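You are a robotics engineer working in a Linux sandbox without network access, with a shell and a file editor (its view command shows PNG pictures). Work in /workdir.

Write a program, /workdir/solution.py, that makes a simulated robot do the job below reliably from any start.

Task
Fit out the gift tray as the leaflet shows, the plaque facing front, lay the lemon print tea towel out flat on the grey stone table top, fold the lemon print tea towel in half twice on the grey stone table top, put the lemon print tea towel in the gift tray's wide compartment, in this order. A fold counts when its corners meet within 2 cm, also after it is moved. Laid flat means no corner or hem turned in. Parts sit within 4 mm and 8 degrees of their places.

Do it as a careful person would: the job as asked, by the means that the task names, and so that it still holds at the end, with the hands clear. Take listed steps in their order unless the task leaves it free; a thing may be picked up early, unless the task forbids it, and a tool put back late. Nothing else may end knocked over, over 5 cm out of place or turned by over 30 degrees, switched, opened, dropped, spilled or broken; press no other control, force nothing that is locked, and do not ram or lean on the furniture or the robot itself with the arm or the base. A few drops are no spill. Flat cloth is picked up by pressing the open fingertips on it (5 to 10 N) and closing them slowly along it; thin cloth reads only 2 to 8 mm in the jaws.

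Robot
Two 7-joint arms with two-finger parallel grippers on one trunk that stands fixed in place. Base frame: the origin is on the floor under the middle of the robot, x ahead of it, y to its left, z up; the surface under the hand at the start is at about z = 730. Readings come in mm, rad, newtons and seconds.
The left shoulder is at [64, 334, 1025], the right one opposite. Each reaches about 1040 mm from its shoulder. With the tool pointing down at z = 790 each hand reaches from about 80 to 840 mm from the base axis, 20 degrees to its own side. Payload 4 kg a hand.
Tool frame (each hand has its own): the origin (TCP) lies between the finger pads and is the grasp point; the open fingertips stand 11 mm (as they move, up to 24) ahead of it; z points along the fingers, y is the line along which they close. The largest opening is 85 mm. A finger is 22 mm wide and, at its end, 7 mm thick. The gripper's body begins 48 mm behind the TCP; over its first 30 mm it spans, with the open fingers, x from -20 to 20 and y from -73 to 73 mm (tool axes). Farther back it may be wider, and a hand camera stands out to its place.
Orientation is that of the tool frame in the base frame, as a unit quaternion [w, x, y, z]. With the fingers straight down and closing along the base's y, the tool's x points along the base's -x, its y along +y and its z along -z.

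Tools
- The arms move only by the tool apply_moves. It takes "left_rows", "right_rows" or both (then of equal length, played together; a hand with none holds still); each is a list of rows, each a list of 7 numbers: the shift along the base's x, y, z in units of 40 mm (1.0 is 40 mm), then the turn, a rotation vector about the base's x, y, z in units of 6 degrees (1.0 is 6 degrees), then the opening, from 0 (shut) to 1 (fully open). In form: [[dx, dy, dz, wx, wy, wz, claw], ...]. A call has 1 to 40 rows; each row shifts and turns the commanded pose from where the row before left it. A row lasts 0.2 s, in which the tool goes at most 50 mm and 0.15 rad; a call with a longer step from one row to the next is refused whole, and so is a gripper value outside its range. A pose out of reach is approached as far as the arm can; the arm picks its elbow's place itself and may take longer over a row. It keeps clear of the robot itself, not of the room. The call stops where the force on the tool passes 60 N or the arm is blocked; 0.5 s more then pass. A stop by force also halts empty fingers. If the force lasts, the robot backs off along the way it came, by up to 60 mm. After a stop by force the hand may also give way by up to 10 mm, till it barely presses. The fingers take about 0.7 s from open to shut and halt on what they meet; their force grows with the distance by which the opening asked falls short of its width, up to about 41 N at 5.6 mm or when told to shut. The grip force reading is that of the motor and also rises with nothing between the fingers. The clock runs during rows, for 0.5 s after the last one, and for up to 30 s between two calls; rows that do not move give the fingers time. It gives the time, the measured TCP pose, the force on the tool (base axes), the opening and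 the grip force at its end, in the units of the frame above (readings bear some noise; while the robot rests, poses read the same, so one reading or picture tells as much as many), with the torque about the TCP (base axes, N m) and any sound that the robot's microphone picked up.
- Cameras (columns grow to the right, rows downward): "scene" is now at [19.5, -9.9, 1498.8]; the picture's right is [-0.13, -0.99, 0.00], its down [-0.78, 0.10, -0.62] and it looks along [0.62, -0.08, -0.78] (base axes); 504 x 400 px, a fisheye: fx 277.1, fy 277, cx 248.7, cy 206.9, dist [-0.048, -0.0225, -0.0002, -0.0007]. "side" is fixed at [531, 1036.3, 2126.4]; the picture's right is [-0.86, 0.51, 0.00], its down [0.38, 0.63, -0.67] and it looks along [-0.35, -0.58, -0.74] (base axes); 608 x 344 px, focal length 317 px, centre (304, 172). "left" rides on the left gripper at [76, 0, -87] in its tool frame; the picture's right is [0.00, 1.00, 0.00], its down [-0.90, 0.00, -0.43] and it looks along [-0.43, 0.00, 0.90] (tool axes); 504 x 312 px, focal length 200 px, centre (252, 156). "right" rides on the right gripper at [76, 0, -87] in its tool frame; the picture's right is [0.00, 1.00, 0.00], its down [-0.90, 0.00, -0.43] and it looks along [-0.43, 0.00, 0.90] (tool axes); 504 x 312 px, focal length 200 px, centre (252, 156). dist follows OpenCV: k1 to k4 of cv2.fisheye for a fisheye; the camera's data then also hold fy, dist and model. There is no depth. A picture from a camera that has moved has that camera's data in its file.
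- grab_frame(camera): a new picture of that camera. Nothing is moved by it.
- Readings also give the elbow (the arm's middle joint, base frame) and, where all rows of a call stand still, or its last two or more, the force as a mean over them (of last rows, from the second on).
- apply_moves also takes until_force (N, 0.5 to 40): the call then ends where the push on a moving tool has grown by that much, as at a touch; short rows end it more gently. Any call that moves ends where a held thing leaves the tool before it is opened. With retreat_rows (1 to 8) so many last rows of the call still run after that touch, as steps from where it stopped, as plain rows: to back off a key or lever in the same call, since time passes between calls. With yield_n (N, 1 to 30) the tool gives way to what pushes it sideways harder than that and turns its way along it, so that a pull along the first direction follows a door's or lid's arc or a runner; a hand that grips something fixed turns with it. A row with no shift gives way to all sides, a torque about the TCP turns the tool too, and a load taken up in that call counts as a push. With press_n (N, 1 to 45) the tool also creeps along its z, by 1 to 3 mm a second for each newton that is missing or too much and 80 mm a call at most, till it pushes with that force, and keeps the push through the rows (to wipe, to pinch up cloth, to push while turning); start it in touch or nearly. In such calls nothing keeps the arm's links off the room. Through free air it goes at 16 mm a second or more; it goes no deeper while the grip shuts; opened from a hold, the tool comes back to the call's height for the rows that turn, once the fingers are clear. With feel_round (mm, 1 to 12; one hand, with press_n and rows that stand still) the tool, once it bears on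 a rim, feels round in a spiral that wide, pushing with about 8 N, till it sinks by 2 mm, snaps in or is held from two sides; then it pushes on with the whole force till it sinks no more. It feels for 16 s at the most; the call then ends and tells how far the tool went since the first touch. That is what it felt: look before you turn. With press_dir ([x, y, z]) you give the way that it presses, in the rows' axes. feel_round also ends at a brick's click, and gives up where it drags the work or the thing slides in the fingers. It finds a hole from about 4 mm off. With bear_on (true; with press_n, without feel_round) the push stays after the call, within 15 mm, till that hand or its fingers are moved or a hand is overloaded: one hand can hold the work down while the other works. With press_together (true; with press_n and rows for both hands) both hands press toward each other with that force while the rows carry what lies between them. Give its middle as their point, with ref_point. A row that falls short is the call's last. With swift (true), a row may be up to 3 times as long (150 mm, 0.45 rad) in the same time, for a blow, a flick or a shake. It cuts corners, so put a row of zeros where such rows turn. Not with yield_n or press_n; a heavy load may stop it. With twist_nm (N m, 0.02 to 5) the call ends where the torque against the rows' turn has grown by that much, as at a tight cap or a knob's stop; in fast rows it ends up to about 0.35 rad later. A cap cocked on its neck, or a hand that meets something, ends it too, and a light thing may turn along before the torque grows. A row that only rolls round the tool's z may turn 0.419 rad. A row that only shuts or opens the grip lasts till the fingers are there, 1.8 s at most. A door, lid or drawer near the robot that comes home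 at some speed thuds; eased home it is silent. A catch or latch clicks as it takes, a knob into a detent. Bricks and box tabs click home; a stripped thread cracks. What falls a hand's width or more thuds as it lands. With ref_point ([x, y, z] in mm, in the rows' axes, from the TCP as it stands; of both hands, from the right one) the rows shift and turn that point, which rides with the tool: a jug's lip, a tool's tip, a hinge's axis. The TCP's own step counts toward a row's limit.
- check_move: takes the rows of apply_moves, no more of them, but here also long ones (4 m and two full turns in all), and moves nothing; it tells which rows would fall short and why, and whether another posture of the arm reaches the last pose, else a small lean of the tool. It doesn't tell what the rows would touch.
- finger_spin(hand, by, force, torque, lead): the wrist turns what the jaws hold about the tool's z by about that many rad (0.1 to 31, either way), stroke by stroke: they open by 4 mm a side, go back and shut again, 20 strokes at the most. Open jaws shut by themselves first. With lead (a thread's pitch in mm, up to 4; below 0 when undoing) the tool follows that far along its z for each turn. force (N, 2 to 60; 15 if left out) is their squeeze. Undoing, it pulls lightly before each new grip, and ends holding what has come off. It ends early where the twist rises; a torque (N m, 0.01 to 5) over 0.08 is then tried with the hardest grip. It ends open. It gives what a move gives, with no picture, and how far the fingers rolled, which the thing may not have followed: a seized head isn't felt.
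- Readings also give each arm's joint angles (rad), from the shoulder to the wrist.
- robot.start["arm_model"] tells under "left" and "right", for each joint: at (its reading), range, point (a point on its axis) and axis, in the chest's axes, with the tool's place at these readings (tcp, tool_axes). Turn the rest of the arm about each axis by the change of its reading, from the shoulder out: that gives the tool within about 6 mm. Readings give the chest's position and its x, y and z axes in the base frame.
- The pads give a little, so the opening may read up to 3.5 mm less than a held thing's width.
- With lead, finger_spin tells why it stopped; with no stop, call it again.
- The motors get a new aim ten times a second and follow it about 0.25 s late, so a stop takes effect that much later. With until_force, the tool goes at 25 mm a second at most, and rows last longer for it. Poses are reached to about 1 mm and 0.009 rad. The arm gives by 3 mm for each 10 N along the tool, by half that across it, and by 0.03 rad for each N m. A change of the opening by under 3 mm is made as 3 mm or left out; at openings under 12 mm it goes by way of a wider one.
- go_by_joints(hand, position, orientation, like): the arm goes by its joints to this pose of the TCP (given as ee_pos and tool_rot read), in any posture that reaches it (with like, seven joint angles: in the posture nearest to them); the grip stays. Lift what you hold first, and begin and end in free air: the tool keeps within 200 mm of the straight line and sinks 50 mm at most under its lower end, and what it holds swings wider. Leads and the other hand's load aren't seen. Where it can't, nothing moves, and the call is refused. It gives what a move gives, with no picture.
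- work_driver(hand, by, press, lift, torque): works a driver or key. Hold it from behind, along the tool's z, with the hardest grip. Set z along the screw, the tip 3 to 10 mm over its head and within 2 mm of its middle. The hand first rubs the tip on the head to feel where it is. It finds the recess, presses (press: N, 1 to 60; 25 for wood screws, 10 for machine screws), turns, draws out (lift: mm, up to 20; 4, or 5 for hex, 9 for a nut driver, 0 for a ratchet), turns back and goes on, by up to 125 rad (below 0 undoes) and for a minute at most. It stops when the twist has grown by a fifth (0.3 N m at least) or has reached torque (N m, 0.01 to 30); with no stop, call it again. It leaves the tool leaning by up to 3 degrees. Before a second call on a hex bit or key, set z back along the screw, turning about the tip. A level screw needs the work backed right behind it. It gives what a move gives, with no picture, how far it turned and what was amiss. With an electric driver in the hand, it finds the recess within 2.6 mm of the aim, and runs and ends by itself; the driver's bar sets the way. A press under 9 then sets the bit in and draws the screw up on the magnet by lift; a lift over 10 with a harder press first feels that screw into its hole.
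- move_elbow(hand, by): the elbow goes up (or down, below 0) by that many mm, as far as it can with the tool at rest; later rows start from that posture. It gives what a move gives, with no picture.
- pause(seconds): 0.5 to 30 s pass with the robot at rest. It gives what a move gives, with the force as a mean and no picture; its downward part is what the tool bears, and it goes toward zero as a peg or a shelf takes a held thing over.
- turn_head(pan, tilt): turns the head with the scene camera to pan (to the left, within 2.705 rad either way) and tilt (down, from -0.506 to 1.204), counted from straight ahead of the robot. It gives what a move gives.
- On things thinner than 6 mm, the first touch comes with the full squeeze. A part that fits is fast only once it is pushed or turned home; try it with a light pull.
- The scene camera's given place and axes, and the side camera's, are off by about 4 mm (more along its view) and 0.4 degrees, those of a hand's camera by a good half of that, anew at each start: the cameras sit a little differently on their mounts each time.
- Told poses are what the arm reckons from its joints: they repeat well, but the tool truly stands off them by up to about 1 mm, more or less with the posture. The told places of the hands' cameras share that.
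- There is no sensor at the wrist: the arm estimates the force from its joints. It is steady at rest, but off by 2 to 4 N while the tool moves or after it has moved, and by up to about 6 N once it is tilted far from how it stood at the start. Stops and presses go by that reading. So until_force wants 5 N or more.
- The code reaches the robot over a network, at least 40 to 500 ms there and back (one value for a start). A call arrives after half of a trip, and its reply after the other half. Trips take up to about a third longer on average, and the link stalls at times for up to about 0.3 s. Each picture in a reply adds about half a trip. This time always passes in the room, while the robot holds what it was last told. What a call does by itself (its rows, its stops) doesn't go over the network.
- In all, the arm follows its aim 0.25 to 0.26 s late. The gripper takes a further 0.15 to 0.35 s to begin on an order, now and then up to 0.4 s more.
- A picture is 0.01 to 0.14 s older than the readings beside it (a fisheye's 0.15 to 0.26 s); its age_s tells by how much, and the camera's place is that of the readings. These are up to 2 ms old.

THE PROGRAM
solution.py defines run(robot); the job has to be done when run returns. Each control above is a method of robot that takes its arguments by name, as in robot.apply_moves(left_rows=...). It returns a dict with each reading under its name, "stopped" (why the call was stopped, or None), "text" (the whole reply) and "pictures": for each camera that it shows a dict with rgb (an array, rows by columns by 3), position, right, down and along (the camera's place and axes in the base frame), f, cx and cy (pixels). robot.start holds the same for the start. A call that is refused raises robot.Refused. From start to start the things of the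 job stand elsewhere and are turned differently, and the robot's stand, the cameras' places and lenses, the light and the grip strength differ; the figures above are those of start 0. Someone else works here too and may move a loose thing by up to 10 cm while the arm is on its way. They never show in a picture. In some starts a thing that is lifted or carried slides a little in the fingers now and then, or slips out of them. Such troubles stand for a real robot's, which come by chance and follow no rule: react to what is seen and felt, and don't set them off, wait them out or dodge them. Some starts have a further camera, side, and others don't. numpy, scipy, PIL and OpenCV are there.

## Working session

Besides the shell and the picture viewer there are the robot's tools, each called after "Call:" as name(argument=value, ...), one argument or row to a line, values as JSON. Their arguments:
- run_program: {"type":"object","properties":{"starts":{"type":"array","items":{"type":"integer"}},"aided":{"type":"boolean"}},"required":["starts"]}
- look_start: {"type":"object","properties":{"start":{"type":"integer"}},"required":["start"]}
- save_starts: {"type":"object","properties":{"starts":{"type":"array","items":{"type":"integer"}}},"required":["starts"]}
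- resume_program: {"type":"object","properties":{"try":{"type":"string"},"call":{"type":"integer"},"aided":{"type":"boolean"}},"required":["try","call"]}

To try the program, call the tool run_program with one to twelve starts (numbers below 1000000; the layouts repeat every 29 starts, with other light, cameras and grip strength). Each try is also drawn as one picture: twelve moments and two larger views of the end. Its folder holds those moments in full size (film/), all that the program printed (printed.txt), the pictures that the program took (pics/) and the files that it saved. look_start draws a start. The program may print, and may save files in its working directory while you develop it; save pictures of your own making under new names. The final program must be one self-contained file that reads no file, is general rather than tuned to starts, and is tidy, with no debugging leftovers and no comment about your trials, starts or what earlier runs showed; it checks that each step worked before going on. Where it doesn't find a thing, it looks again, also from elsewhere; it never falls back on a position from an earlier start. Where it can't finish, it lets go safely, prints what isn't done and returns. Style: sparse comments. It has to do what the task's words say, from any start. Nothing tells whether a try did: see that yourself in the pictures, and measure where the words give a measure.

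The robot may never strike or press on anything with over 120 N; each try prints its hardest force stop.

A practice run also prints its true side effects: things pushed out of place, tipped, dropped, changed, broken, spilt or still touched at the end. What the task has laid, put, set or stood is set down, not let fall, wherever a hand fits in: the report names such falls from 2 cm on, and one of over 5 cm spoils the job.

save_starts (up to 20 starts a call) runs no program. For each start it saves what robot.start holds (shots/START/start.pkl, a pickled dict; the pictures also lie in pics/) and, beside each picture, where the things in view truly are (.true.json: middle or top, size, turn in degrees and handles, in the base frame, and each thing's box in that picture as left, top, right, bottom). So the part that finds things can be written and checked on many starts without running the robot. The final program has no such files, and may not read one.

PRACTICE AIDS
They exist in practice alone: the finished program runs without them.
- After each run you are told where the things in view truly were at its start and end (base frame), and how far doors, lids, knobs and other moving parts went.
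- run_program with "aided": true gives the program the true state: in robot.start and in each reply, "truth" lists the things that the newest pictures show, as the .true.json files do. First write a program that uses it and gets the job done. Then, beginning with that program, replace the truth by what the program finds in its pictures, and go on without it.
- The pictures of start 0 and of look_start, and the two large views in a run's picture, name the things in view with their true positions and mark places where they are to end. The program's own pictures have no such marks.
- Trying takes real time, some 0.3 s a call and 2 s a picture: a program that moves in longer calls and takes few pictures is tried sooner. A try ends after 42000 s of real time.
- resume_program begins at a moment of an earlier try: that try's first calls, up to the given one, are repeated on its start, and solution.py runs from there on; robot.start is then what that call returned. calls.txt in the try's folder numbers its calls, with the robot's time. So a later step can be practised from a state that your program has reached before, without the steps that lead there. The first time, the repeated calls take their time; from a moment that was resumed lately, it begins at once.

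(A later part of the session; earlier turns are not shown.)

```bash
cd /workdir && cat src/t_cloth.py src/u_towel.py
```

```text
LONG, SHORT = 450.0, 314.0
STITCH, STRIPE, INSET, FLAP = 3.0, 14.0, 17.0, 53.0


def left_of(d):
    return np.cross(UP, d)


def unburnt(pic):
    """The picture with what is too bright for the camera counted as very bright."""
    colour = pic["colour"].copy()
    burnt = pic["rgb"][..., :2].min(-1) >= 249
    colour[burnt] *= np.maximum(1.35 / colour[burnt, :1], 1)
    return dict(pic, colour=colour)


def cloth_mask(colour, usable, step):
    """The towel and its stripe. Where glare takes the cream away, cloth is what is lighter than the table nearby."""
    light, yellow, red = tints(colour, 0.7)
    cream = opened((yellow > 0.13) & (red < 0.045) & (light > 0.3) & usable, 1)
    lemon = opened((yellow > 0.45) & (red < 0.03 + 0.08 * yellow) & usable, 1)
    bare = (usable & ~near(cream | (yellow < -0.16), 35 / step) & (light > 0.6)).astype(np.float32)
    ground = cv2.GaussianBlur(colour[..., 0] * bare, (0, 0), 25 / step) + 1e-4
    ground /= cv2.GaussianBlur(bare, (0, 0), 25 / step) + 1e-4
    bright = (colour[..., 0] > 1.13 * np.maximum(ground, 1)) & usable
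    around = cv2.morphologyEx(colour[..., 0], cv2.MORPH_CLOSE, disc(9 / step))
    stripe = (yellow < 0.03) & (colour[..., 0] < 0.72 * around) & closed(cream | bright, 9 / step)
    stripe |= (yellow < -0.2) & usable & near(cream | bright, 7 / step)
    glare = bright & (near(stripe, 11 / step) | near(lemon, 24 / step) | (yellow > 0.045) & near(lemon, 75 / step))
    parts = [b for b in blobs(closed(cream | stripe | lemon | glare, 2)) if (b & lemon).sum() > 300 / step ** 2]
    if not parts:
        raise Trouble("the towel is not in view")
    mask = opened(ndimage.binary_fill_holes(parts[0]), 2)
    return mask, stripe & mask


def outline_of(sheet, mask):
    """Evenly spaced points round a mask, with the mask to their left."""
    rim = max(cv2.findContours(mask.astype(np.uint8), cv2.RETR_EXTERNAL, cv2.CHAIN_APPROX_NONE)[0], key=len)
    line = sheet.point(ndimage.gaussian_filter1d(rim[:, 0, ::-1].astype(float), 1.5, axis=0, mode="wrap"))
    if np.cross(line, np.roll(line, -1, 0))[:, 2].sum() < 0:
        line = line[::-1]
    line = np.vstack([line, line[:1]])
    arc = np.r_[0, np.cumsum(np.linalg.norm(np.diff(line, axis=0), axis=1))]
    return np.stack([np.interp(np.arange(0, arc[-1], STITCH), arc, line[:, i]) for i in range(3)], 1)


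class Nook:
    """A point of the outline with the ways onward and back from it; true for a corner of the towel itself."""

    def __init__(self, index, tip, onward, back, true):
        self.index, self.tip, self.onward, self.back, self.true = index, tip, onward, back, true
        self.inward = unit(onward + back + 0.2 * left_of(onward - back))


class Line:
    """Two points to hang the towel from, left and right as seen toward its nearer end, with the flap between them and that end."""

    def __init__(self, left, right, flap, cost):
        self.ends, self.flap, self.cost = (left, right), flap, cost
        wide = norm(left - right) > SHORT + 10
        self.width, self.length = (LONG, SHORT) if wide else (SHORT, LONG)


class Cloth:
    """The towel as it shows from above: its outline, where that is a hem with its blue stripe, and its corners."""

    def __init__(self, sheet, colour, seen, allowed):
        self.sheet, self.colour, self.seen = sheet, colour, seen
        self.mask, self.stripe = cloth_mask(colour, seen & allowed, sheet.step)
        self.area = self.mask.sum() * sheet.step ** 2
        self.middle = sheet.points[self.mask].mean(0)
        self.depth = cv2.distanceTransform(self.mask.astype(np.uint8), cv2.DIST_L2, 5) * sheet.step
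        self.outline = outline_of(sheet, self.mask)
        way = unit(self.shifted(4) - self.shifted(-4))
        inside = self.outline + np.arange(5, 22, 1.5)[:, None, None] * left_of(way)
        striped = sheet.sample(self.stripe, inside).max(0) > 0.4
        self.hemmed = ndimage.uniform_filter1d(striped.astype(float), 11, mode="wrap") > 0.55
        a, b = unit(self.outline - self.shifted(-13)), unit(self.shifted(13) - self.outline)
        self.bend = np.degrees(np.arctan2(np.cross(a, b)[:, 2], (a * b).sum(1)))
        peaks = (self.bend > 52) & (self.bend == ndimage.maximum_filter1d(self.bend, 41, mode="wrap"))
        self.tips = [self.nook_at(k) for k in np.flatnonzero(peaks)]
        self.corners = [nook for nook in self.tips if nook.true]

    def shifted(self, count):
        return np.roll(self.outline, -count, 0)

    def nook_at(self, k):
        n, runs = len(self.outline), (np.arange(3, 24), -np.arange(3, 24))
        ways = [unit(self.outline[(k + run[15:]) % n].mean(0) - self.outline[(k + run[:5]) % n].mean(0)) for run in runs]
        true = min(self.hemmed[(k + run) % n].mean() for run in runs) > 0.7
        return Nook(k, self.outline[k], *ways, bool(true))

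    def hem_lines(self):
        """For each end of the towel, the line nearest to it that joins two straight hems, if there is one."""
        spots = np.flatnonzero(ndimage.minimum_filter1d(self.hemmed, 19, mode="wrap") & (abs(self.bend) < 16))
        if not len(spots):
            return
        points, ways = self.outline[spots], unit(self.shifted(10) - self.shifted(-10))[spots]
        along, across = (np.einsum("knx,kx->kn", self.outline - points[:, None], axis) for axis in (ways, left_of(ways)))
        ahead, behind = ((sense * along * (across < 45)).max(1) for sense in (1, -1))
        chords, forward = points - points[:, None], unit(ways[:, None] - ways)
        skew = abs((unit(chords) * forward).sum(-1))
        fits = (ways @ ways.T < -0.85) & ((chords * left_of(forward)).sum(-1) > 220) & (skew < 0.2)
        fits &= (np.minimum(ahead[:, None], behind) >= FLAP) & (np.maximum(ahead[:, None], behind) < 0.36 * (ahead + behind))
        while fits.any():
            i, j = np.unravel_index(np.where(fits, ahead[:, None] + behind + 100 * skew, np.inf).argmin(), fits.shape)
            end = np.roll(self.hemmed, -spots[i])[:(spots[j] - spots[i]) % len(self.outline)]
            sharp = sum(norm(corner.tip - points[k]) < 80 and self.blunt(corner) < 10 for corner in self.corners for k in (i, j))
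            flap = max(ahead[i], behind[j])
            yield Line(*(points[k] + INSET * left_of(ways[k]) for k in (j, i)), flap, flap / 20 - 2 * sharp - 3 * end.mean())
            fits &= forward @ forward[i, j] < 0.7

    def tip_lines(self, opening):
        """Lines between two outermost points; good ones are long, have little cloth ahead and hems behind them."""
        n, run = len(self.outline), np.arange(5, 40)
        for j, i in {tuple(int(np.argmax(self.outline @ direction(yaw + off))) for off in (50, -50)) for yaw in range(0, 360, 15)}:
            left, right = self.outline[[j, i]]
            forward = left_of(unit(right - left))
            worth = min(norm(left - right), SHORT) - max(norm(left - right) - LONG, 0) * 3 - 2 * ((self.outline - left) @ forward).max()
            worth += 90 * (self.hemmed[(j + run) % n].mean() + self.hemmed[i - run].mean())
            worth += 60 * sum(norm(corner.tip - tip) < 25 for corner in self.corners for tip in (left, right))
            yield Line(*(self.room_for(tip, forward, opening) for tip in (left, right)), 0, 20 - worth / 40)

    def room_for(self, tip, way, opening):
        """The point nearest to a tip at which both open fingertips stand on the cloth."""
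        grid = np.stack(np.meshgrid(np.arange(-90, 91, 2.0), np.arange(-90, 91, 2.0), [0.0]), -1).reshape(-1, 3)
        feet = np.array([s * (opening / 2 + 6) * way + t * 9 * left_of(way) for s in (-1, 1) for t in (-1, 1)])
        depth = self.sheet.sample(self.depth, tip + grid[:, None] + feet).min(1)
        return tip + grid[np.argmin(np.linalg.norm(grid, axis=1) + 1000 * (depth < 2))]

    def box(self):
        """The least rectangle round the outline: its frame, with y the axis nearer to the base's y, and its size."""
        middle, size, angle = cv2.minAreaRect(self.outline[:, :2].astype(np.float32))
        quarters = int(round(angle / 90))
        return Place(at(middle, self.middle[2]), angle - 90 * quarters), np.roll(size, quarters)

    def quad(self):
        """The four outermost points: near right, far right, far left, near left."""
        flat = self.box()[0].into(self.outline)
        return self.outline[np.argmax(flat[:, :2] @ np.array([[-1, 1, 1, -1], [-1, -1, 1, 1]]), 0)]

    def squared(self):
        """The same corners, taken where the sides next to them would meet."""
        quad, corners = self.quad(), []
        for corner, before, after in zip(quad, np.roll(quad, 1, 0), np.roll(quad, -1, 0)):
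            ways = unit([before - corner, after - corner])
            normals = np.array([left_of(way) for way in ways])[:, :2]
            points = np.array([self.rim(corner + 32 * way, inward)[:2] for way, inward in zip(ways, ways[::-1])])
            corners.append(at(np.linalg.pinv(normals) @ (normals * points).sum(1), corner[2]))
        return np.array(corners)

    def rim(self, point, inward):
        """Where the line through a point close to the outline crosses it."""
        line = self.outline - point
        close = (abs(line @ left_of(inward)) < 9) & (abs(line @ inward) < 60)
        return point + inward * (np.median(line[close] @ inward) if close.any() else 0)

    def outermost(self, point, way, radius):
        """The point of the outline round this one that lies farthest this way."""
        close = self.outline[np.linalg.norm(self.outline - point, axis=1) < radius]
        best = max(close, key=lambda p: p @ way, default=point)
        return best if norm(best - point) < radius - 2 * STITCH else point

    def across(self, a, b, inset):
        """On the line through two points close to the outline, the two that lie this far within it."""
        return np.array([self.rim(p, unit(q - p)) + inset * unit(q - p) for p, q in ((a, b), (b, a))])

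    def recess(self, k):
        """How far the corner of the top layer, known by its stripe, stays behind this one of the four outermost."""
        corner, after, _, before = np.roll(self.squared(), -k, 0)
        ways, depths, offsets = unit([before - corner, after - corner]), np.arange(5, 62.0), []
        for way, inward in zip(ways, ways[::-1]):
            share = self.sheet.sample(self.stripe, corner + depths[:, None, None] * inward + np.arange(36, 68.0)[:, None] * way).mean(1)
            offsets.append(max(depths[share > 0.45], default=np.inf) - STRIPE)
        return 1.4 * np.array(offsets)

    def blunt(self, corner):
        """How far a corner stays behind the point where its two hems would meet."""
        n = len(self.outline)
        a, b = (self.outline[(corner.index + run) % n].mean(0) for run in (np.arange(8, 24), -np.arange(8, 24)))
        normals = np.array([left_of(corner.onward), left_of(corner.back)])[:, :2]
        meet = np.linalg.lstsq(normals, [normals[0] @ a[:2], normals[1] @ b[:2]], rcond=None)[0]
        return float((corner.tip[:2] - meet) @ corner.inward[:2])

    def sharp(self, corner):
        return corner.tip - self.blunt(corner) * corner.inward

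    def is_open(self):
        return len(self.corners) == 4 and self.hemmed.mean() > 0.9 and self.area > 0.6 * LONG * SHORT

    def gathers(self):
        """For an open towel: by how much its most gathered side is short, and two points between which to pull that out."""
        tips = np.array([self.sharp(corner) for corner in self.corners])
        sides = np.linalg.norm(np.roll(tips, -1, 0) - tips, axis=1)
        short = np.maximum(np.roll([LONG, SHORT] * 2, int(sides[1::2].sum() > sides[::2].sum())) - sides, 1)
        k = short.argmax()
        a, b, c, d = np.roll(tips, -k, 0)
        share = max(short[k - 2] / (short[k] + short[k - 2]), 0.1)
        return short[k], self.across(a + share * (d - a), b + share * (c - b), 10)

    def is_oblong(self, size, slack):
        corners = self.squared()
        sides = np.linalg.norm(np.roll(corners, -1, 0) - corners, axis=1)
        return abs(sides - np.tile(size, 2)).max() < slack and abs(self.area / self.box()[1].prod() - 1) < 0.14

    def lies_flat(self, slack, blunt):
        return self.is_open() and self.hemmed.mean() > 0.98 and max(map(self.blunt, self.corners)) < blunt and self.gathers()[0] < slack


PINCH, CRIMP, RIDGE = 50.0, 40.0, 19.0


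def closing(opening):
    """Claw values that shut slowly, and at the last in one step."""
    return np.minimum(np.r_[opening, np.linspace(opening, 11, int(opening / 4.5)), 0, 0, 0], opening) / JAW


def drape(start, end, hang):
    """(ahead, height) for fingertips that draw what hangs under them over the table till it lies."""
    drag = end - start - hang
    return [(start, hang + 50), (start + 5, hang + 22), (start + max(0.8 * drag + 8, 70), hang - 22),
            (end - 0.5 * hang, 0.48 * hang), (end - 40, 32), (end - 12, 14), (end, 5)]


def sweep(end, flap):
    """The last of a drape with a flap ahead of the fingers: back while that comes down, then on again."""
    return [(end - 0.35 * flap, flap + 14), (end - 0.9 * flap - 10, 0.62 * flap), (end - 1.5 * flap - 12, 8), (end, 7)]


class Lift:
    """Both hands go up from their pinches, swing round, and follow a path (ahead, height) in a frame."""

    def __init__(self, tips, yaws, swing, place, path):
        self.tips, self.yaws, self.swing, self.place, self.path = tips, yaws, swing, place, path
        self.top = place.out([path[0][0], 0, path[0][1]])
        self.middle = (tips["left"] + tips["right"]) / 2

    def stops(self, span, centres):
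        arms = {h: tip - self.middle if span is None else unit(tip - self.middle) * span / 2 for h, tip in self.tips.items()}
        return {h: [(centre + turn(UP, turned) @ arms[h], self.yaws[h] + turned, UPRIGHT) for centre, turned in centres] for h in HANDS}

    def rise(self, span=None, shares=(0.05, 0.35, 0.65, 0.95, 1)):
        return self.stops(span, [(self.middle + t * (self.top - self.middle) * UP, 0) for t in shares])

    def onward(self, span=None):
        way = at(self.top - self.middle, 0)
        shares = np.sin(np.linspace(0, np.pi / 2, int(max(norm(way) / 19, abs(self.swing) / 4.5, 3)))) ** 2
        centres = [(self.top - (1 - t) * way, t * self.swing) for t in shares]
        centres += [(self.place.out([ahead, 0, height]), self.swing) for ahead, height in self.path[:1] * 7 + self.path]
        return self.stops(span, centres)


class Clother(Slider):
    """Pinches, carries and lays down cloth."""

    def front(self, u, shift=0.0, low=60.0, high=345.0, yaw=0.0):
        """A place on the table in front of the robot, as far as these bounds along the table allow."""
        return self.table.inner([u, np.clip(self.table.into([460, 0, 0])[1] + shift, low, high), 0], yaw)

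    @property
    def bed(self):
        return self.front(230)

    def wait(self, h):
        """Holds a hand up beside the bed, over the table."""
        spot = self.bed.out([60, SIDE[h] * 340, 300])
        self.travel(h, *self.holding(h, spot, self.arm[h].azimuth(spot)), self.floor() + 200, JAW)
< truncated lines 271-355 >
...):
            with suppress(Slipped):
                return self.play({h: [(at(p, self.aim[h][0][2]), R, claw) for claw in closing(opening)] for h, (p, R) in poses.items()},
                                 press_n=8, press_dir=DOWN)
            opening = min(map(self.width, poses))

    def let_go(self, hands, opening=PINCH, rise=90.0):
        with suppress(Slipped):
            self.grip(hands, opening, rows=2)
        with suppress(Slipped):
            self.move({h: [(self.aim[h][0] + z * UP, None) for z in (15, rise)] for h in hands}, step=25)

    def paired(self, stops):
        """Poses for both hands at their stops, leant apart as far as is needed to keep the arms clear of each other."""
        sideways = 3 * ramp(stops[0][0][2] - self.floor(), 50, 150)
        axis, options = left_of(unit(unit(stops[0][0] - stops[1][0]) + [0, sideways, 0])), []
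        for angle in np.radians(range(0, 28, 3)):
            poses = {h: self.holding(h, tip, yaw, lean + SIDE[h] * angle * axis) for h, (tip, yaw, lean) in zip(HANDS, stops)}
            options.append((self.apart(poses), poses))
            if options[-1][0] > 38:
                break
        return max(options, key=lambda option: option[0])[1]

    def posed(self, ways):
        if len(ways) == 1:
            return {h: [self.holding(h, *stop) for stop in way] for h, way in ways.items()}
        pairs = [self.paired(stops) for stops in zip(ways["left"], ways["right"])]
        return {h: [poses[h] for poses in pairs] for h in HANDS}

    def carry(self, ways, step=30.0, **options):
        """Moves fingertips that hold cloth through lists of (point, yaw, lean)."""
        stopped = self.move(self.posed(ways), step=step, **options)
        if min(self.width(h) for h in ways) < 0.4:
            raise Slipped("the towel slips out of the fingers")
        if stopped and not options:
            raise Trouble("the arms do not get through with the towel: " + stopped)
        return stopped

    def way_cost(self, ways):
        """Counts strain, lack of room, and how far the hands have to lean otherwise than wanted, most of all near the table."""
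        poses, cost = self.posed(ways), 0
        for h in HANDS:
            for (p, R), (tip, yaw, lean) in zip(poses[h], ways[h]):
                off = (1 - R[:, 2] @ joined(yaw, lean)[:, 2]) * (12 if tip[2] < self.floor() + 60 else 2)
                cost = max(cost, self.cost(h, p, R, 10, room=15 - 11 * bool(lean.any())) + off)
        gap = min(self.apart(dict(zip(HANDS, pair))) for pair in zip(*poses.values()))
        return cost + (np.inf if gap < 25 else max(0, 1 - gap / 60))

    def best_lift(self, pairs, lays, span=None):
        """The easiest way to lift by one of these pairs of points and to lay down by one of these (frame, path), with its cost.
        A pair's first point comes to lie on the frame's left."""
        lifts, best = [], (np.inf, None)
        for pair, hands in product(pairs, (HANDS, HANDS[::-1])):
            tips, ridge = dict(zip(hands, pair)), heading(pair[0] - pair[1])
            for sides in ((0, 180), (180, 180), (0, 0), (180, 0)):
                yaws = dict(zip(hands, ridge + np.array(sides)))
                costs, poses = zip(*(self.pinch_cost(h, tips[h], yaws[h]) for h in HANDS))
                for rank, (place, path) in enumerate(lays if self.apart(dict(zip(HANDS, poses))) > 20 else []):
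                    lift = Lift(tips, yaws, wrap(place.yaw + 90 - ridge), place, path)
                    ways = {h: lift.rise()[h][1:3] + way[:1] + way[::-4] for h, way in lift.onward(span).items()}
                    twist = max(abs(wrap(yaw - self.arm[h].azimuth(p))) for h in HANDS for p, yaw, _ in ways[h])
                    lifts.append((sum(costs) + rank / 20 + (twist / 140) ** 8 + abs(lift.swing) / 300, lift, ways))
        for cost, lift, ways in sorted(lifts, key=lambda option: option[0]):
            if cost < best[0]:
                best = min(best, (cost + self.way_cost(ways), lift), key=lambda option: option[0])
        return best

    def pinch_both(self, lift, openings, shear=0.0):
        """Pinches with both hands, and anew with one that holds too little. Jaws set askew take a shear out of the cloth."""
        hands = HANDS[::-1]
        for opening in openings:
            skew = np.clip(np.degrees(shear / (opening + 7)), -15, 15)
            self.pinch({h: self.pinch_cost(h, lift.tips[h], lift.yaws[h] - skew)[1] for h in hands}, opening)
            hands = [h for h in hands if self.width(h) < 1.5]
            if not hands:
                return
            self.let_go(hands, opening, rise=28)
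        raise Trouble("the fingers get no hold on the towel")

    def draw_out(self, h):
        """Lifts what one hand holds and draws it out along the table."""
        arm, tip, place = self.arm[h], self.tip(h), self.front(190, yaw=90 * SIDE[h])
        free = [ahead for ahead in range(-230, 231, 10) if self.room(place.out([ahead, 0, 2])) > 60 or abs(ahead) < 100]
        out, twist = at(tip - arm.shoulder, 0), np.clip(wrap(self.yaw(h) - arm.azimuth(tip)), -120, 120)
        stops = [at(tip + t * unit(out) * max(400 - norm(out), 0), max(tip[2], self.floor() + z)) for t, z in ((0, 40), (0.3, 200), (1, 430))]
        stops += [place.out([ahead, 0, z]) for ahead, z in drape(free[0], free[-1], free[-1] - free[0] - 60)]
        self.carry({h: [(p, arm.azimuth(p) + twist, UPRIGHT) for p in stops]}, 40)
        self.let_go([h])

    def holders(self):
        self.aim = {h: self.pose(h) for h in HANDS}
        return [h for h in HANDS if 0.4 < self.width(h) < 20]

    def put_down(self):
        """Sets down whatever cloth a hand still holds."""
        self.holders()
        low = [h for h in HANDS if self.tip(h)[2] < self.floor() + 160 and self.room(at(self.tip(h), self.floor())) > 30]
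        if low:
            with suppress(Slipped):
                self.move({h: [(self.pos(h) - max(self.tip(h)[2] - self.floor() - 25, 0) * UP, None)] for h in low}, step=25)
            self.let_go(low)
        if len(self.holders()) == 1:
            with suppress(Trouble):
                h, = self.holders()
                self.wait(other(h))
                self.draw_out(h)
        tips = {h: self.tip(h) for h in self.holders()}
        if tips:
            middle = self.bed.into(np.mean(list(tips.values()), 0))
            shift, high = self.bed.R @ (np.clip(middle, -60, 60) - middle), max(middle[2], 220)
            with suppress(Trouble):
                self.carry({h: [(at(tip + t * shift, self.floor() + z), self.yaw(h), UPRIGHT) for t, z in ((0, high), (1, high), (1, 25))]
                            for h, tip in tips.items()})
            self.let_go(list(tips))


class Spreader(Clother):
    """Spreads the towel: hung from a line near one end, as on a clothesline, it is drawn over the table and laid down."""

    def has_room(self, place, behind, length, width):
        """Whether a cloth lies on the table there, with nothing in its way from this far behind its middle."""
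        lying = self.table.into(place.out(grid_of((-length / 2, length / 2), (-width / 2, width / 2), (0,))))
        swept = place.out(grid_of(np.linspace(-behind, length / 2, 9), np.linspace(-width / 2, width / 2, 7), (2,)))
        return lying[:, 0].min() > 15 and lying[:, 1].max() < TABLE_HALF - 20 and self.room(swept, ("tray", "board", "leaflet")).min() > 12

    def lays(self, line):
        held = max(line.flap, 30)
        start, end = -line.length / 2 - 75, line.length / 2 - held
        path = drape(start, end, line.length - held - RIDGE)
        if line.flap:
            path = [stop for stop in path if stop[1] > line.flap + 10] + sweep(end, line.flap - RIDGE)
        yaws = (90, -90) if line.length == LONG else (0, 180)
        places = [self.front(240 if yaw == 0 else 205, shift, yaw=yaw) for shift in (0, 50, -50, 100) for yaw in yaws]
        return [(place, path) for place in places if self.has_room(place, -start, line.length, line.width)][:6]

    def next_lay(self, cloth):
        """The best line that both hands reach and the lift by it, if there is one."""
        best = (np.inf, None)
        for line in sorted([*cloth.hem_lines(), *cloth.tip_lines(PINCH)], key=lambda line: line.cost)[:8]:
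            if line.cost + 0.5 < best[0]:
                pairs = [line.ends] if line.flap else [line.ends, line.ends[::-1]]
                cost, lift = self.best_lift(pairs, self.lays(line), line.width - 2 * INSET)
                best = min(best, (line.cost + cost / 2, (line, lift)), key=lambda option: option[0])
        return best[1]

    def lay_anew(self, line, lift):
        self.pinch_both(lift, (PINCH, 58))
        self.carry(lift.rise(), 40)
        span, whole = norm(np.subtract(*line.ends)), line.width - 2 * INSET - 3
        if span < whole - 5:
            taut = self.carry(lift.rise(whole, shares=(1,)), 10, until_force=7)
            span = norm(self.tip("left") - self.tip("right")) - 5 * bool(taut)
        self.carry(lift.onward(span))
        self.let_go(HANDS)

    def smooth(self, slack, ends):
        """Draws a pleat out, if both hands reach it, with shut fingers that slide on the cloth once it is taut."""
        pull, options = unit(ends[0] - ends[1]) * (slack / 2 + 7), []
        for hands, sides in product((HANDS, HANDS[::-1]), product((90, -90), repeat=2)):
            ways = {h: [(at(end + t * sense * pull, self.floor()), heading(pull) + side, UPRIGHT) for t in (0, 1)]
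                    for h, end, sense, side in zip(hands, ends, (1, -1), sides)}
            twist = sum(abs(wrap(way[0][1] - self.arm[h].azimuth(way[0][0]))) for h, way in ways.items())
            options.append((self.way_cost(ways) + twist / 400, ways))
        cost, ways = min(options, key=lambda option: option[0])
        if cost == np.inf:
            return False
        poses = self.posed(ways)
        self.stand_on({h: poses[h][0] for h in HANDS[::-1]}, 0)
        self.move({h: [self.aim[h], (self.aim[h][0] + b[0] - a[0], b[1])] for h, (a, b) in poses.items()}, step=6, press_n=6, press_dir=DOWN)
        self.move({h: [(self.aim[h][0] + 70 * UP, None)] for h in HANDS}, step=25)
        return True

    def loosen(self, cloth):
        """Hangs the towel from one hand and draws it out along the table."""
        options = []
        for nook, h, side in product(cloth.tips, HANDS, range(0, 360, 45)):
            yaw = heading(nook.inward) + side
            tip = cloth.room_for(nook.tip, direction(yaw + 90), PINCH)
            cost, pose = self.pinch_cost(h, tip, yaw)
            twist = wrap(yaw - self.arm[h].azimuth(tip))
            options.append((cost + norm(tip - nook.tip) / 30 + (twist / 90) ** 2 - 2 * nook.true, h, pose))
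        cost, h, pose = min(options, key=lambda option: option[0])
        if cost == np.inf:
            raise Lost("the towel lies out of reach")
        self.park(other(h), 30)
        self.pinch({h: pose}, PINCH)
        self.draw_out(h)

    def mitre(self, pic, place):
        """Where the hems at a corner would meet, and how far behind that, along the diagonal, the cloth begins."""
        sheet = Sheet(place, (-45, -130), (150, 130), 1)
        cloth = Cloth(sheet, *sheet.draw([unburnt(pic)], 2), self.room(sheet.points + 2 * UP, ("tray", "board")) > 0)
        x, y, _ = place.into(cloth.outline).T
        hems = [(x - side * y)[(abs(side * y - 28) < 14) & (x < 80)] for side in (1, -1)]
        if not all(map(len, hems)):
            raise Trouble("the corner is not in view")
        a, b = (np.percentile(hem, 25) for hem in hems)
        return place.out([(a + b) / 2, (b - a) / 2, 0]), x[abs(y) < 42].min() - (a + b) / 2

    def curl(self, place):
        """Looks at a corner from outside, where it seems the blunter the more it stands up."""
        hands = HANDS if self.bed.into(place.origin)[1] > 0 else HANDS[::-1]
        for (back, swing), h in product(((115, 0), (115, 28), (115, -28), (115, 55), (115, -55), (50, 0), (0, 0)), hands):
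            with suppress(Trouble):
                yaw = place.yaw + swing
                view = h, place.origin - back * direction(yaw), 185, yaw + np.array([90, -90])
                if norm((self.view_pose(*view)[0] - self.arm[other(h)].shoulder)[:2]) > 190:
                    self.park(other(h), 30)
                    return self.mitre(self.look(*view), place)
        return place.origin, 0.0

    def crimp(self, tip, inward):
        """Strokes a standing corner out and pinches it, so that its crease is bent the other way."""
        spot, options = tip + (CRIMP / 2 + 11) * inward, []
        for h, yaw in product(HANDS, heading(inward) + np.array([90, -90])):
            cost, pose = self.pinch_cost(h, spot, yaw, CRIMP)
            options.append((cost + (wrap(yaw - self.arm[h].azimuth(spot)) / 150) ** 2, h, pose))
        cost, h, (p, R) = min(options, key=lambda option: option[0])
        if cost < np.inf:
            self.park(other(h), 30)
            self.stand_on({h: (p + 30 * inward, R)}, CRIMP)
            p = at(p, self.aim[h][0][2])
            self.move({h: [(p + 4 * UP + s * inward, R) for s in (30, 0)]}, step=8)
            self.touch(h, p - 10 * UP)
            self.gather({h: (p, R)}, CRIMP)
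            self.let_go([h], CRIMP)

    def uncurl(self, place):
        """Tells whether this corner lies flat in the end."""
        for most in (10, 13, 14):
            tip, blunt = self.curl(place)
            if blunt < most:
                return True
            self.crimp(tip, place.R[:, 0])
        return self.curl(place)[1] < 14

    def spread(self):
        best = idle = pulls = 0
        for attempt in range(40):
            cloth, slack = self.view_bed(), 10 + attempt / 5 + 3 * pulls
            try:
                if cloth.lies_flat(slack, 17):
                    corners = sorted(cloth.corners, key=lambda corner: -corner.tip[1])
                    flat = [self.uncurl(Place(cloth.sharp(corner), heading(corner.inward))) for corner in corners]
                    cloth = self.view_bed()
                    if cloth.lies_flat(slack + 4, 12) and (all(flat) or attempt > 24):
                        return cloth
                if cloth.is_open() and pulls < 3 and cloth.gathers()[0] >= slack and self.smooth(*cloth.gathers()):
                    pulls += 1
                    continue
                share, pulls = cloth.area / (LONG * SHORT), 0
                best, idle = (share, 0) if share > min(best + 0.05, 0.75) else (best, idle + 1)
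                lay = idle < 2 + (len(cloth.corners) > 2) and self.next_lay(cloth)
                if lay:
                    self.lay_anew(*lay)
                else:
                    best = 0
                    self.loosen(cloth)
            except Lost:
                raise
            except Trouble:
                self.put_down()
        raise Lost("the towel does not come to lie flat")
```

```bash
cd /workdir && cat src/v_fold.py src/z_run.py src/s_slide.py
```

```text
SLANT, BITE, EAR = 50.0, 24.0, 31.0
CUFF, DEEP_CUFF, STRADDLE = 41.0, 54.0, 78.0
TWO_LAYERS, FOUR_LAYERS, WAD = 2.2, 3.7, 9.5
HALVED, QUARTERED = (225, 316), (232, 160)
ARC = ((0.9, 0.18), (0.55, 0.56), (0.15, 0.83), (-0.2, 0.8), (-0.55, 0.58), (-0.8, 0.3), (-0.94, 0.11), (-1, -0.03))
WIDE = np.array([-46.0, 0.0, 0.0])
INTO_TRAY = ((-70, 215), (0, 210), (14, 178), (2, 135), (-60, 60), (-95, 30))


def leaning(toward, degrees):
    """The lean of a hand whose body tips this way."""
    return np.radians(degrees) * left_of(toward)


class Flap:
    """The half of the once folded towel that is turned over: its hem runs from the folded edge to the open corner."""

    def __init__(self, hem, goal):
        self.hem, self.goal, self.length = hem, goal, norm(hem[1] - hem[0])
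        self.along = unit(hem[1] - hem[0])
        self.out = left_of(self.along) * np.sign(left_of(self.along) @ (hem[0] - goal[0]))
        self.yaw = heading(-self.along)

    def astride(self, s, opening, spin=0.0, depth=BITE, height=1.5, slant=SLANT):
        """A slanted pose with one fingertip on the table under the hem."""
        R = joined(self.yaw, leaning(self.out, slant))
        R = turn(R[:, 2], spin * np.sign(np.cross(R[:, 2], UP) @ self.along)) @ R
        up = R[:, 1] * np.sign(R[2, 1])
        nose = self.hem[0] + s * self.along - depth * self.out + (7 * up[2] + 11 * abs(R[2, 0]) + height) * UP
        return nose + opening / 2 * up - tip_ahead(opening) * R[:, 2], R, opening / JAW

    def across(self, tip):
        """The points of the hem and of the opposite side that lie abreast of a fingertip."""
        share = (tip - self.hem[0]) @ self.along / self.length
        return [ends[0] + share * (ends[1] - ends[0]) for ends in (self.hem, self.goal)]

    def over(self, h, tip, arc, end=None):
        """Stops on the arc that takes a point of the flap to its mirror image, or shifted so that they end above a given point."""
        a, b = self.across(tip)
        radius, leans = (tip - (a + b) / 2) @ unit(a - b), (-30, 0, SLANT) if h == "right" else (-45, 0, 0)
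        centre = (a + b) / 2 if end is None else end + radius * unit(a - b)
        return [(centre + radius * x * unit(a - b) + (radius * z + 13) * UP, self.yaw, leaning(self.out, np.interp(x, (-0.8, 0.2, 0.95), leans)))
                for x, z in arc]


class Folder(Spreader):
    """Folds the spread towel twice."""

    pack = None

    def landing(self, place):
        """How far ahead in this frame the hems first come down: a good way back, but on the table."""
        return max(-LONG / 4 - 80, 14 - self.table.into(place.out([[0, -SHORT / 2, 0], [0, SHORT / 2, 0]]))[:, 0].min())

    def folding_places(self):
        """Places for the first fold, those first where the second is easiest."""
        def strain(place):
            flap = Flap(*(place.out([[LONG / 4, y, 0], [-LONG / 4, y, 0]]) for y in (-SHORT / 2, SHORT / 2)))
            threading = max(self.cost("right", *flap.astride(*stop)[:2], stop[1]) for stop in ((70, 68, 40, -35), (200, 34)))
            turning = self.way_cost({h: flap.over(h, flap.hem[0] - BITE * flap.out + s * flap.along, ARC[::7]) for h, s in zip(HANDS, (22, 200))})
            pinching = self.pinch_cost("left", flap.hem[0] - BITE * flap.out, flap.yaw + 90)[0]
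            return turning + threading + pinching + max(self.landing(place) + LONG / 4 + 55, 0) / 40
        places = [Place([x, y, self.floor()], 13) for x in (420, 440, 460, 480) for y in (-35, -10, -60, 15, -80, -100)]
        return sorted((place for place in places if self.has_room(place, -self.landing(place), LONG / 2 + 70, SHORT - 30)), key=strain)[:4]

    def first_fold(self, cloth):
        """Lifted along its middle line, the halves hang evenly and are laid down together."""
        corners = cloth.squared()
        a, b, c, d = np.roll(corners, int(norm(corners[0] - corners[1]) < norm(corners[1] - corners[2])), 0)
        ends, hang = cloth.across((a + b) / 2, (c + d) / 2, INSET + 1), (LONG - PINCH) / 2
        pairs = [pair + 2 * left_of(unit(pair[0] - pair[1])) for pair in (ends, ends[::-1])]
        lift = self.best_lift(pairs, [(place, drape(self.landing(place), hang - LONG / 4, hang)) for place in self.folding_places()])[1]
        if lift is None:
            self.loosen(cloth)
            raise Trouble("the hands do not reach the towel together")
        self.pinch_both(lift, (PINCH, 58, 66), (a + d - b - c) / 2 @ unit(ends[1] - ends[0]) - 3.5)
        self.carry(lift.rise(), 24)
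        self.carry(lift.onward(), 24)
        self.let_go(HANDS, 26)
        self.pack = lift.place

    def edge_pinch(self, h, edge, out, yaw, cuff):
        """One finger holds the cloth down while the other, rolled down onto the table, pushes its edge in till all layers rise."""
        def pose(gap):
            return self.holding(h, edge + (gap / 2 - cuff) * out, yaw, leaning(out, 3.1 * min(CUFF / cuff, 1)), True)
        self.stand_on({h: pose(cuff + 7)}, cuff + 7)
        claws = closing(cuff + 7)
        poses = [pose(max(claw * JAW, 6)) for claw in np.r_[claws[0], claws]]
        self.play({h: [(at(p, self.aim[h][0][2]), R, claw) for (p, R), claw in zip(poses, claws)]}, press_n=8, press_dir=DOWN)

    def stand_by(self, flap, h):
        self.travel(h, *flap.astride(75, 68, 40, -40, 30)[:2], self.floor() + 130, 68)

    def trace(self, flap, h, start, end, drawn_in):
        """The other hand lifts the folded corner that it holds till this one has all hems between its fingers; a thick pack
        is first covered by the upper finger. Then the corner is pinned down, and this hand slides along the hems and grips their end."""
        helper, depth = other(h), BITE + 9 + drawn_in
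        tip, yaw = at(self.tip(helper), self.floor()), self.yaw(helper)
        lifted = [(tip + (ahead + drawn_in / 3) * flap.along + z * (UP - (15 - drawn_in) / 60 * flap.out), yaw, leaning(-flap.out, lean))
                  for ahead, z, lean in ((1, 25, 5), (17, 64, 22), (7, 38, 22), (1, 12, 21))]
        if drawn_in:
            self.carry({helper: lifted[3:]}, 15)
            self.go(h, *flap.astride(start + 8, JAW, 30, -7, slant=45), step=15)
        self.carry({helper: lifted[bool(drawn_in):2]}, 15)
        entry = flap.astride(start + 4, JAW, 32, depth - 25) if drawn_in else flap.astride(start, 68, 40, -30)
        self.move({h: [entry, flap.astride(start, 68, 40, depth)]}, step=12)
        self.move({h: [flap.astride(start + 16, 54, 22, depth - 2), flap.astride(start + 26, 36, 0, depth - 6)],
                   **self.posed({helper: lifted[2:]})}, step=8)
        self.touch(helper, self.aim[helper][0] - 20 * UP)
        self.go(h, *flap.astride(end, 34), step=10)
        gaps = [34, 34, 28, 22, 16, 11, 0, 0, 0]
        self.play({h: [(*flap.astride(end, max(a, 3))[:2], b / JAW) for a, b in zip(gaps, gaps[1:])]})

    def has_all(self, flap, h):
        """Whether bare table shows under a slanted hand when it lifts the hems a little."""
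        p, under = self.aim[h][0], Place(at(self.tip(h), self.floor()), heading(flap.out))
        self.go(h, p + 24 * UP, step=8)
        colour, seen = Sheet(under, (0, -14), (18, 14), 1.5).draw([self.frame(h)], 2)
        self.go(h, p, step=8)
        return (seen & (abs(tints(colour, 1)[1]) > 0.15)).sum() <= 0.4 * seen.sum()

    def brush_off(self, h, way):
        """Opens a hand and topples the ridge that it held this way."""
        p, R = self.aim[h]
        self.move({h: [(p + s * way + z * UP, R, 30 / JAW) for s, z in ((0, 3), (8, 4), (16, 4), (55, 5), (60, 50))]}, step=12)

    def slip_off(self, h):
        """A slanted hand raises its upper finger and draws back from under the cloth."""
        p, R = self.aim[h]
        up = R[:, 1] * np.sign(R[2, 1])
        steps = ((0.1, 0), (7, 0), (11, 0), (11, 12), (11, 24), (11, 36), (11, 50), (11, 70))
        self.play({h: [(p + rise * up - back * R[:, 2], R, 26 / JAW) for rise, back in steps]})

    def unroll(self, h, way, opening):
        """Opens a hand so that only the rear finger moves, and sweeps what it held flat this way."""
        p, R = self.aim[h]
        rear = (3 - opening / 2) * R[:, 1] * np.sign(R[:, 1] @ way)
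        self.play({h: [(p + t * rear, R, opening / JAW) for t in (0.01, 0.7, 1)]})
        self.move({h: [(p + rear + x * way + z * UP, R) for x, z in ((12, 4), (48, 7), (60, 50))]}, step=15)

    def turn_over(self, flap):
        """Just before they come down, the hands see where the corners of the lower half have slid to."""
        tips = {h: self.tip(h) for h in HANDS}
        self.carry({h: flap.over(h, tips[h], ARC[:-2]) for h in HANDS}, 20)
        lower = Flap([self.cloth_in([self.frame(h)]).outermost(corner, -SIDE[h] * flap.along - flap.out, 50)
                      for h, corner in zip(HANDS, flap.goal)], flap.hem)
        end = lower.length - min((flap.hem[1] - tips["right"]) @ flap.along, 30) - 1
        spots = {"left": (max(24, end - norm(tips["left"] - tips["right"]) - 4), CUFF + 1), "right": (end, BITE + 10)}
        self.carry({h: flap.over(h, tips[h], ARC[-2:], lower.hem[0] + s * lower.along - depth * lower.out) for h, (s, depth) in spots.items()}, 15)
        self.unroll("left", lower.out, 38)
        self.unroll("right", lower.out, 26)

    def folded(self, size, slack, bulge=13):
        """Checks the towel's shape and that its top layer reaches the open corners."""
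        cloth = self.view_bed(self.pack.origin, 380)
        if not cloth.is_oblong(size, bulge) or max(norm(cloth.recess(k)) for k in ((0, 3) if size == HALVED else (3,))) > slack:
            raise Trouble("the corners of the fold do not meet")
        return cloth

    def take_corner(self, slack):
        """Gives the flap as it lies once the right hand has both its layers close to their corner."""
        for attempt in range(4):
            a, b, c, d = self.folded(HALVED, slack + 4 * attempt, 28 if attempt else 13).squared()
            flap, width = Flap([b, a], [c, d]), norm(a - d)
            self.stand_by(flap, "right")
            self.edge_pinch("left", b - BITE * flap.out, -flap.along, flap.yaw + 90, DEEP_CUFF)
            if self.width("left") < WAD + 2 * attempt:
                self.trace(flap, "right", DEEP_CUFF + 18, flap.length - EAR, 0)
            self.brush_off("left", -flap.along)
            if TWO_LAYERS < self.width("right") < WAD:
                cloth = self.cloth_seen("left", (a + b + 2 * (c + d)) / 6, 330, self.pack.yaw + np.array([0, 20]), False)
                _, b, c, d = cloth.squared()
                a = cloth.rim(d + (width - 65) * unit(b - c), unit(c - d))
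                flap = Flap([b, d + width * unit(a - d)], [c, d])
                if (flap.hem[1] - self.tip("right")) @ flap.along < EAR + 2:
                    return flap
            if self.width("right") < 20:
                self.slip_off("right")
        raise Trouble("the fingers do not get both layers of the towel")

    def second_fold(self, slack):
        flap = self.take_corner(slack)
        self.edge_pinch("left", flap.hem[0] + 22 * flap.along, flap.out, flap.yaw, CUFF)
        self.turn_over(flap)
        self.pack = Place(sum(flap.goal) / 2 + SHORT / 4 * flap.out, heading(flap.out))


class Packer(Folder):
    """Lays the folded towel in the tray, which is slid within reach of both hands for that."""

    def __init__(self, robot):
        super().__init__(robot)
        self.homes, self.served = {}, False

    def clear_bed(self):
        self.homes = {"tray": self.tray, "board": self.board}
        self.shift_board(self.table.inner([625, self.table.into(self.board.origin)[1], 0], -90))

    def swivel(self, cloth):
        """Turns the folded towel under the fingertips till the left hand gets at its hems."""
        middle = cloth.box()[0]
        goal = Place(at([max(middle.origin[0], 465), middle.origin[1]], self.floor()), -17)
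        (p, R), (q, S) = (self.holding("right", at(place.origin, self.floor() - TIP + tip_ahead(JAW)), place.yaw + 90, level=True)
                          for place in (middle, goal))
        self.stand_on({"right": (p, R)}, JAW)
        self.move({"right": [(self.aim["right"][0] + q - p, S)]}, step=8, swing=3, press_n=5, press_dir=DOWN)
        self.go("right", self.aim["right"][0] + 60 * UP)
        self.pack = goal

    def squeeze(self, h, spot, yaw):
        """The fingers stand on the table on both sides of a corner and push its edges together, so that all layers rise."""
        p, R = self.pinch_cost(h, spot, yaw, STRADDLE)[1]
        self.stand_on({h: (p, R)}, STRADDLE)
        claws = np.repeat(closing(STRADDLE), 2)[1:-3]
        with suppress(Slipped):
            self.play({h: [(at(p, self.aim[h][0][2] + tip_ahead(gap) - tip_ahead(STRADDLE)), R, claw)
                           for gap, claw in zip(np.r_[STRADDLE, STRADDLE, claws * JAW], claws)]}, press_n=6, press_dir=DOWN)

    def take_pack(self, slack):
        """The right hand takes the folded corner, the left all four open ones."""
        for attempt in range(4):
            a, b, c, d = self.folded(QUARTERED, slack, 30).squared()
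            flap = Flap([c, d], [b, a])
            inward = unit(flap.along - flap.out)
            self.stand_by(flap, "left")
            with suppress(Slipped):
                self.squeeze("right", c + (26 + 2 * attempt) * inward, heading(-inward))
                self.trace(flap, "left", 62, flap.length - EAR - 5, 15)
                if self.has_all(flap, "left") and self.width("left") > FOUR_LAYERS and self.width("right") > TWO_LAYERS:
                    return flap
            self.let_go(["right"], 50, 50)
            self.slip_off("left")
        raise Trouble("the fingers do not get all layers of the folded towel")

    def serving(self, span):
        """The stops at which the hands, this far apart on the hems, lay the towel down from the divider on."""
        tray = self.tray
        return {"left": [(tray.out([x, 7 - span / 2, z]), tray.yaw + 90, leaning(-tray.R[:, 0], 40)) for x, z in INTO_TRAY],
                "right": [(tray.out([x, 7 + span / 2, z]), tray.yaw + 135, UPRIGHT) for x, z in INTO_TRAY]}

    def lift_in(self, flap):
        tips = {h: self.tip(h) for h in HANDS}
        place, _, rim = self.tray_by_rim(self.gaze(self.tray.origin))
        if rim.mean() > 0.38 and norm(place.origin - self.tray.origin) > 22:
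            self.set_tray(place)
        ways = self.serving(norm((tips["left"] - tips["right"])[:2]))
        self.carry({h: [(tips[h] - x * flap.out + z * UP, self.yaw(h), leaning(flap.out, lean * (h == "left")))
                        for x, z, lean in ((4, 30, SLANT), (55, 140, 40), (110, 205, 40))] + ways[h][:2] for h in HANDS}, 22)
        self.carry({h: way[2:] for h, way in ways.items()}, 15)
        self.slip_off("left")
        self.let_go(HANDS, 44)

    def view_tray(self):
        self.withdraw()
        self.wait("left")
        pic = self.look("right", self.tray.out(WIDE), 360, self.tray.yaw + np.array([90, 75, 105]))
        sheet = Sheet(self.tray, (-330, -260), (200, 260), 1.5)
        cloth = Cloth(sheet, *sheet.draw([unburnt(pic)], 12), True)
        return cloth, abs(self.tray.into(sheet.points) - WIDE)[..., :2]

    def stow(self, slack):
        self.swivel(self.folded(QUARTERED, slack + 2))
        self.served = True
        self.find_tray()
        if self.way_cost(self.serving(175)) > 0.75:
            self.shift_tray(Place([470, -420, self.floor()], -90))
        self.lift_in(self.take_pack(slack + 3))
        cloth, off = self.view_tray()
        corner = np.linalg.norm(cloth.quad() - self.tray.out([-141, -128, 0]), axis=1).argmin()
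        if (off[cloth.mask] < (103, 136)).all(1).mean() < 0.9 or norm(cloth.recess(corner)) > slack + 3:
            raise Trouble("the towel does not lie neatly in the wide compartment")

    def take_out(self):
        """Clears the wide compartment and the table for a new start."""
        for attempt in range(3):
            with suppress(Trouble):
                cloth, off = self.view_tray()
                depth = cloth.depth * (off < (60, 70)).all(-1)
                if depth.max() < 15:
                    break
                spot = cloth.sheet.points.reshape(-1, 3)[depth.argmax()] + (TRAY_FLOOR + 5) * UP
                self.pinch({"right": self.holding("right", spot, self.tray.yaw + 90, level=True)}, PINCH)
                self.draw_out("right")
        self.return_tray()

    def return_tray(self):
        self.shift_tray(self.homes["tray"])
        self.served = False

    def pack_towel(self):
        """Whatever does not come out neat is spread out and folded again."""
        for slack in (16, 16, 16, 17, 17, 18, 19, 20, 20, 20):
            try:
                self.put_down()
                if self.served:
                    self.take_out()
                self.first_fold(self.spread())
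                self.second_fold(slack)
                return self.stow(slack)
            except Lost:
                raise
            except Trouble as trouble:
                last = trouble
        raise last

    def tidy(self):
        self.return_tray()
        self.shift_board(self.homes["board"])
        for h in HANDS:
            self.park(h, 30)


def run(robot):
    job = Packer(robot)
    steps = [("fit out the tray", job.fit_out), ("make room on the table", job.clear_bed),
             ("lay out the towel, fold it twice and put it in the tray", job.pack_towel), ("slide the tray and the board back", job.tidy)]
    try:
        while steps:
            steps[0][1]()
            del steps[0]
    except (Trouble, robot.Refused) as trouble:
        print(f"Not done: {'; '.join(name for name, _ in steps)} ({trouble}).")
        for step in (job.put_down, job.return_tray) if job.homes else (job.clear_hands,) if job.table else ():
            with suppress(Trouble, robot.Refused):
                step()


TIP = 23.0
BOARD_HANDLES = [((60, -98, BOARD_TOP + 2), 90, 56)]
TRAY_HANDLES = [((-146, 0, 18), 90, 30), ((0, 134, 18), 0, 30), ((0, -134, 18), 0, 30)]


def straight(start, goal, point):
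    yield [Place(start.origin + t * (goal.origin - start.origin), start.yaw + t * wrap(goal.yaw - start.yaw))
           for t in np.linspace(0, 1, 5)]


def trailing(start, goal, point):
    """Courses on which a thing held at a point follows like a trailer, so that it hardly twists the jaws."""
    axle = -at(point, 0) * (115 / norm(point[:2])) ** 2
    need = goal.out(axle) - start.out(axle)
    for bulge, delay in product(((0, 0, 0), (-25, 15, 0), (0, 35, 0), (-35, 45, 0)), (0, 0.5, 1)):
        yaws = start.yaw + wrap(goal.yaw - start.yaw) * np.clip(np.linspace(0, 2, 13) - delay, 0, 1)
        ways = np.array([direction(yaw + heading(point)) for yaw in (yaws[1:] + yaws[:-1]) / 2])
        lengths = ways @ np.linalg.solve(ways.T @ ways + 0.5 * np.eye(3), need)
        rest = need - lengths @ ways
        steps = lengths[:, None] * ways + unit(rest) * min(norm(rest), 15 + abs(lengths).sum() / 5) / len(ways)
        steps += np.diff(np.sin(np.linspace(0, np.pi, 13)))[:, None] * bulge
        yield [Place(p, yaw).inner(-axle) for p, yaw in zip(np.cumsum([start.out(axle), *steps], 0), yaws)]


def amiss(a, b):
    """How far two places differ; below 1 they count as the same."""
    return np.hypot(norm(a.origin - b.origin) / 28, wrap(a.yaw - b.yaw) / 13)


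class Slider(Fitter):
    """Slides the empty board out of the way and the tray within reach of both hands, and both back again."""

    def course_cost(self, name, stops, goal):
        """Small for a short course to the goal that keeps the tray off the leaflet, the wall and what lies to its left."""
        rest = amiss(stops[-1], goal) / amiss(stops[0], goal)
        cost = 6 * rest + 20 * (rest > 0.9) + sum(norm(a.origin - b.origin) for a, b in zip(stops, stops[1:])) / 200
        if name == "tray":
            corners = np.array([stop.out(grid_of((-150, 0, 150), (-138, 0, 138), (3,))) for stop in stops + [goal]])
            reach = self.table.into(corners)[..., 1].max(1)
            cost += max(reach.max() - max(reach[0], reach[-1]) - 25, 0) / 8
            for gaps in (self.room(corners, [thing]).min(1) for thing in ("room", "leaflet")):
                cost += max(min(gaps[0], gaps[-1], 15) - gaps.min(), 0) / 2
        return cost

    def slide(self, name, start, goal, handles, courses):
        """Slides a thing by a handle to the goal, or half of the way where that is easier; gives its new place."""
        options, others = [], set(self.solids) - {"room", "leaflet"}
        for (point, yaw, opening), share in product(handles, (1, 2)):
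            for stops in (course[:len(course) // share + 1] for course in courses(start, goal, point)):
                base = self.course_cost(name, stops, goal)
                for side, pitch, h in product((0, 180), range(-40, 41, 10), HANDS):
                    R = tool(yaw + side, pitch)
                    way = [(stop.out(point + 11 * abs(R[2, 0]) * UP - TIP * R[:, 2]), stop.R @ R) for stop in stops]
                    cost = base + (pitch / 30) ** 2
                    if all(cost < option[0] for option in options):
                        cost += self.cost(h, *way[0], 50, (name,), (0, 80)) + self.cost(h, *way[-1], 50, others, (0, 80))
                        options.append((cost + max(self.cost(h, *pose, 10, others) for pose in way), h, way, stops[-1]))
        cost, h, way, end = min(options, key=lambda option: option[0])
        if cost == np.inf:
            raise Trouble(f"the {name} cannot be reached")
        self.park(other(h), 30)
        self.travel(h, way[0][0] + 32 * UP, way[0][1], self.floor() + 130, opening)
        if not self.touch(h, way[0][0], 10):
            self.grip(h, 0)
        held = 3 < self.width(h) < 40
        with suppress(Slipped):
            if held:
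                self.move({h: way[1:]}, step=18, swing=3)
        self.release(h)
        self.park(h, 30)
        return end if held else start

    def shift_board(self, goal):
        for attempt in range(8):
            self.set_board(self.board_in(self.gaze(self.board.origin)))
            if amiss(self.board, goal) < 1 + attempt / 12:
                return
            self.set_board(self.slide("board", self.board, goal, BOARD_HANDLES, straight))
        raise Trouble("the board does not slide to its place")

    def shift_tray(self, goal):
        for attempt in range(12):
            self.find_tray()
            for part in PARTS:
                self.note(part, self.seat(part))
            if amiss(self.tray, goal) < 1 + min(attempt, 5) / 8:
                return
            self.set_tray(self.slide("tray", self.tray, goal, TRAY_HANDLES, trailing))
        raise Trouble("the tray does not slide to its place")
```

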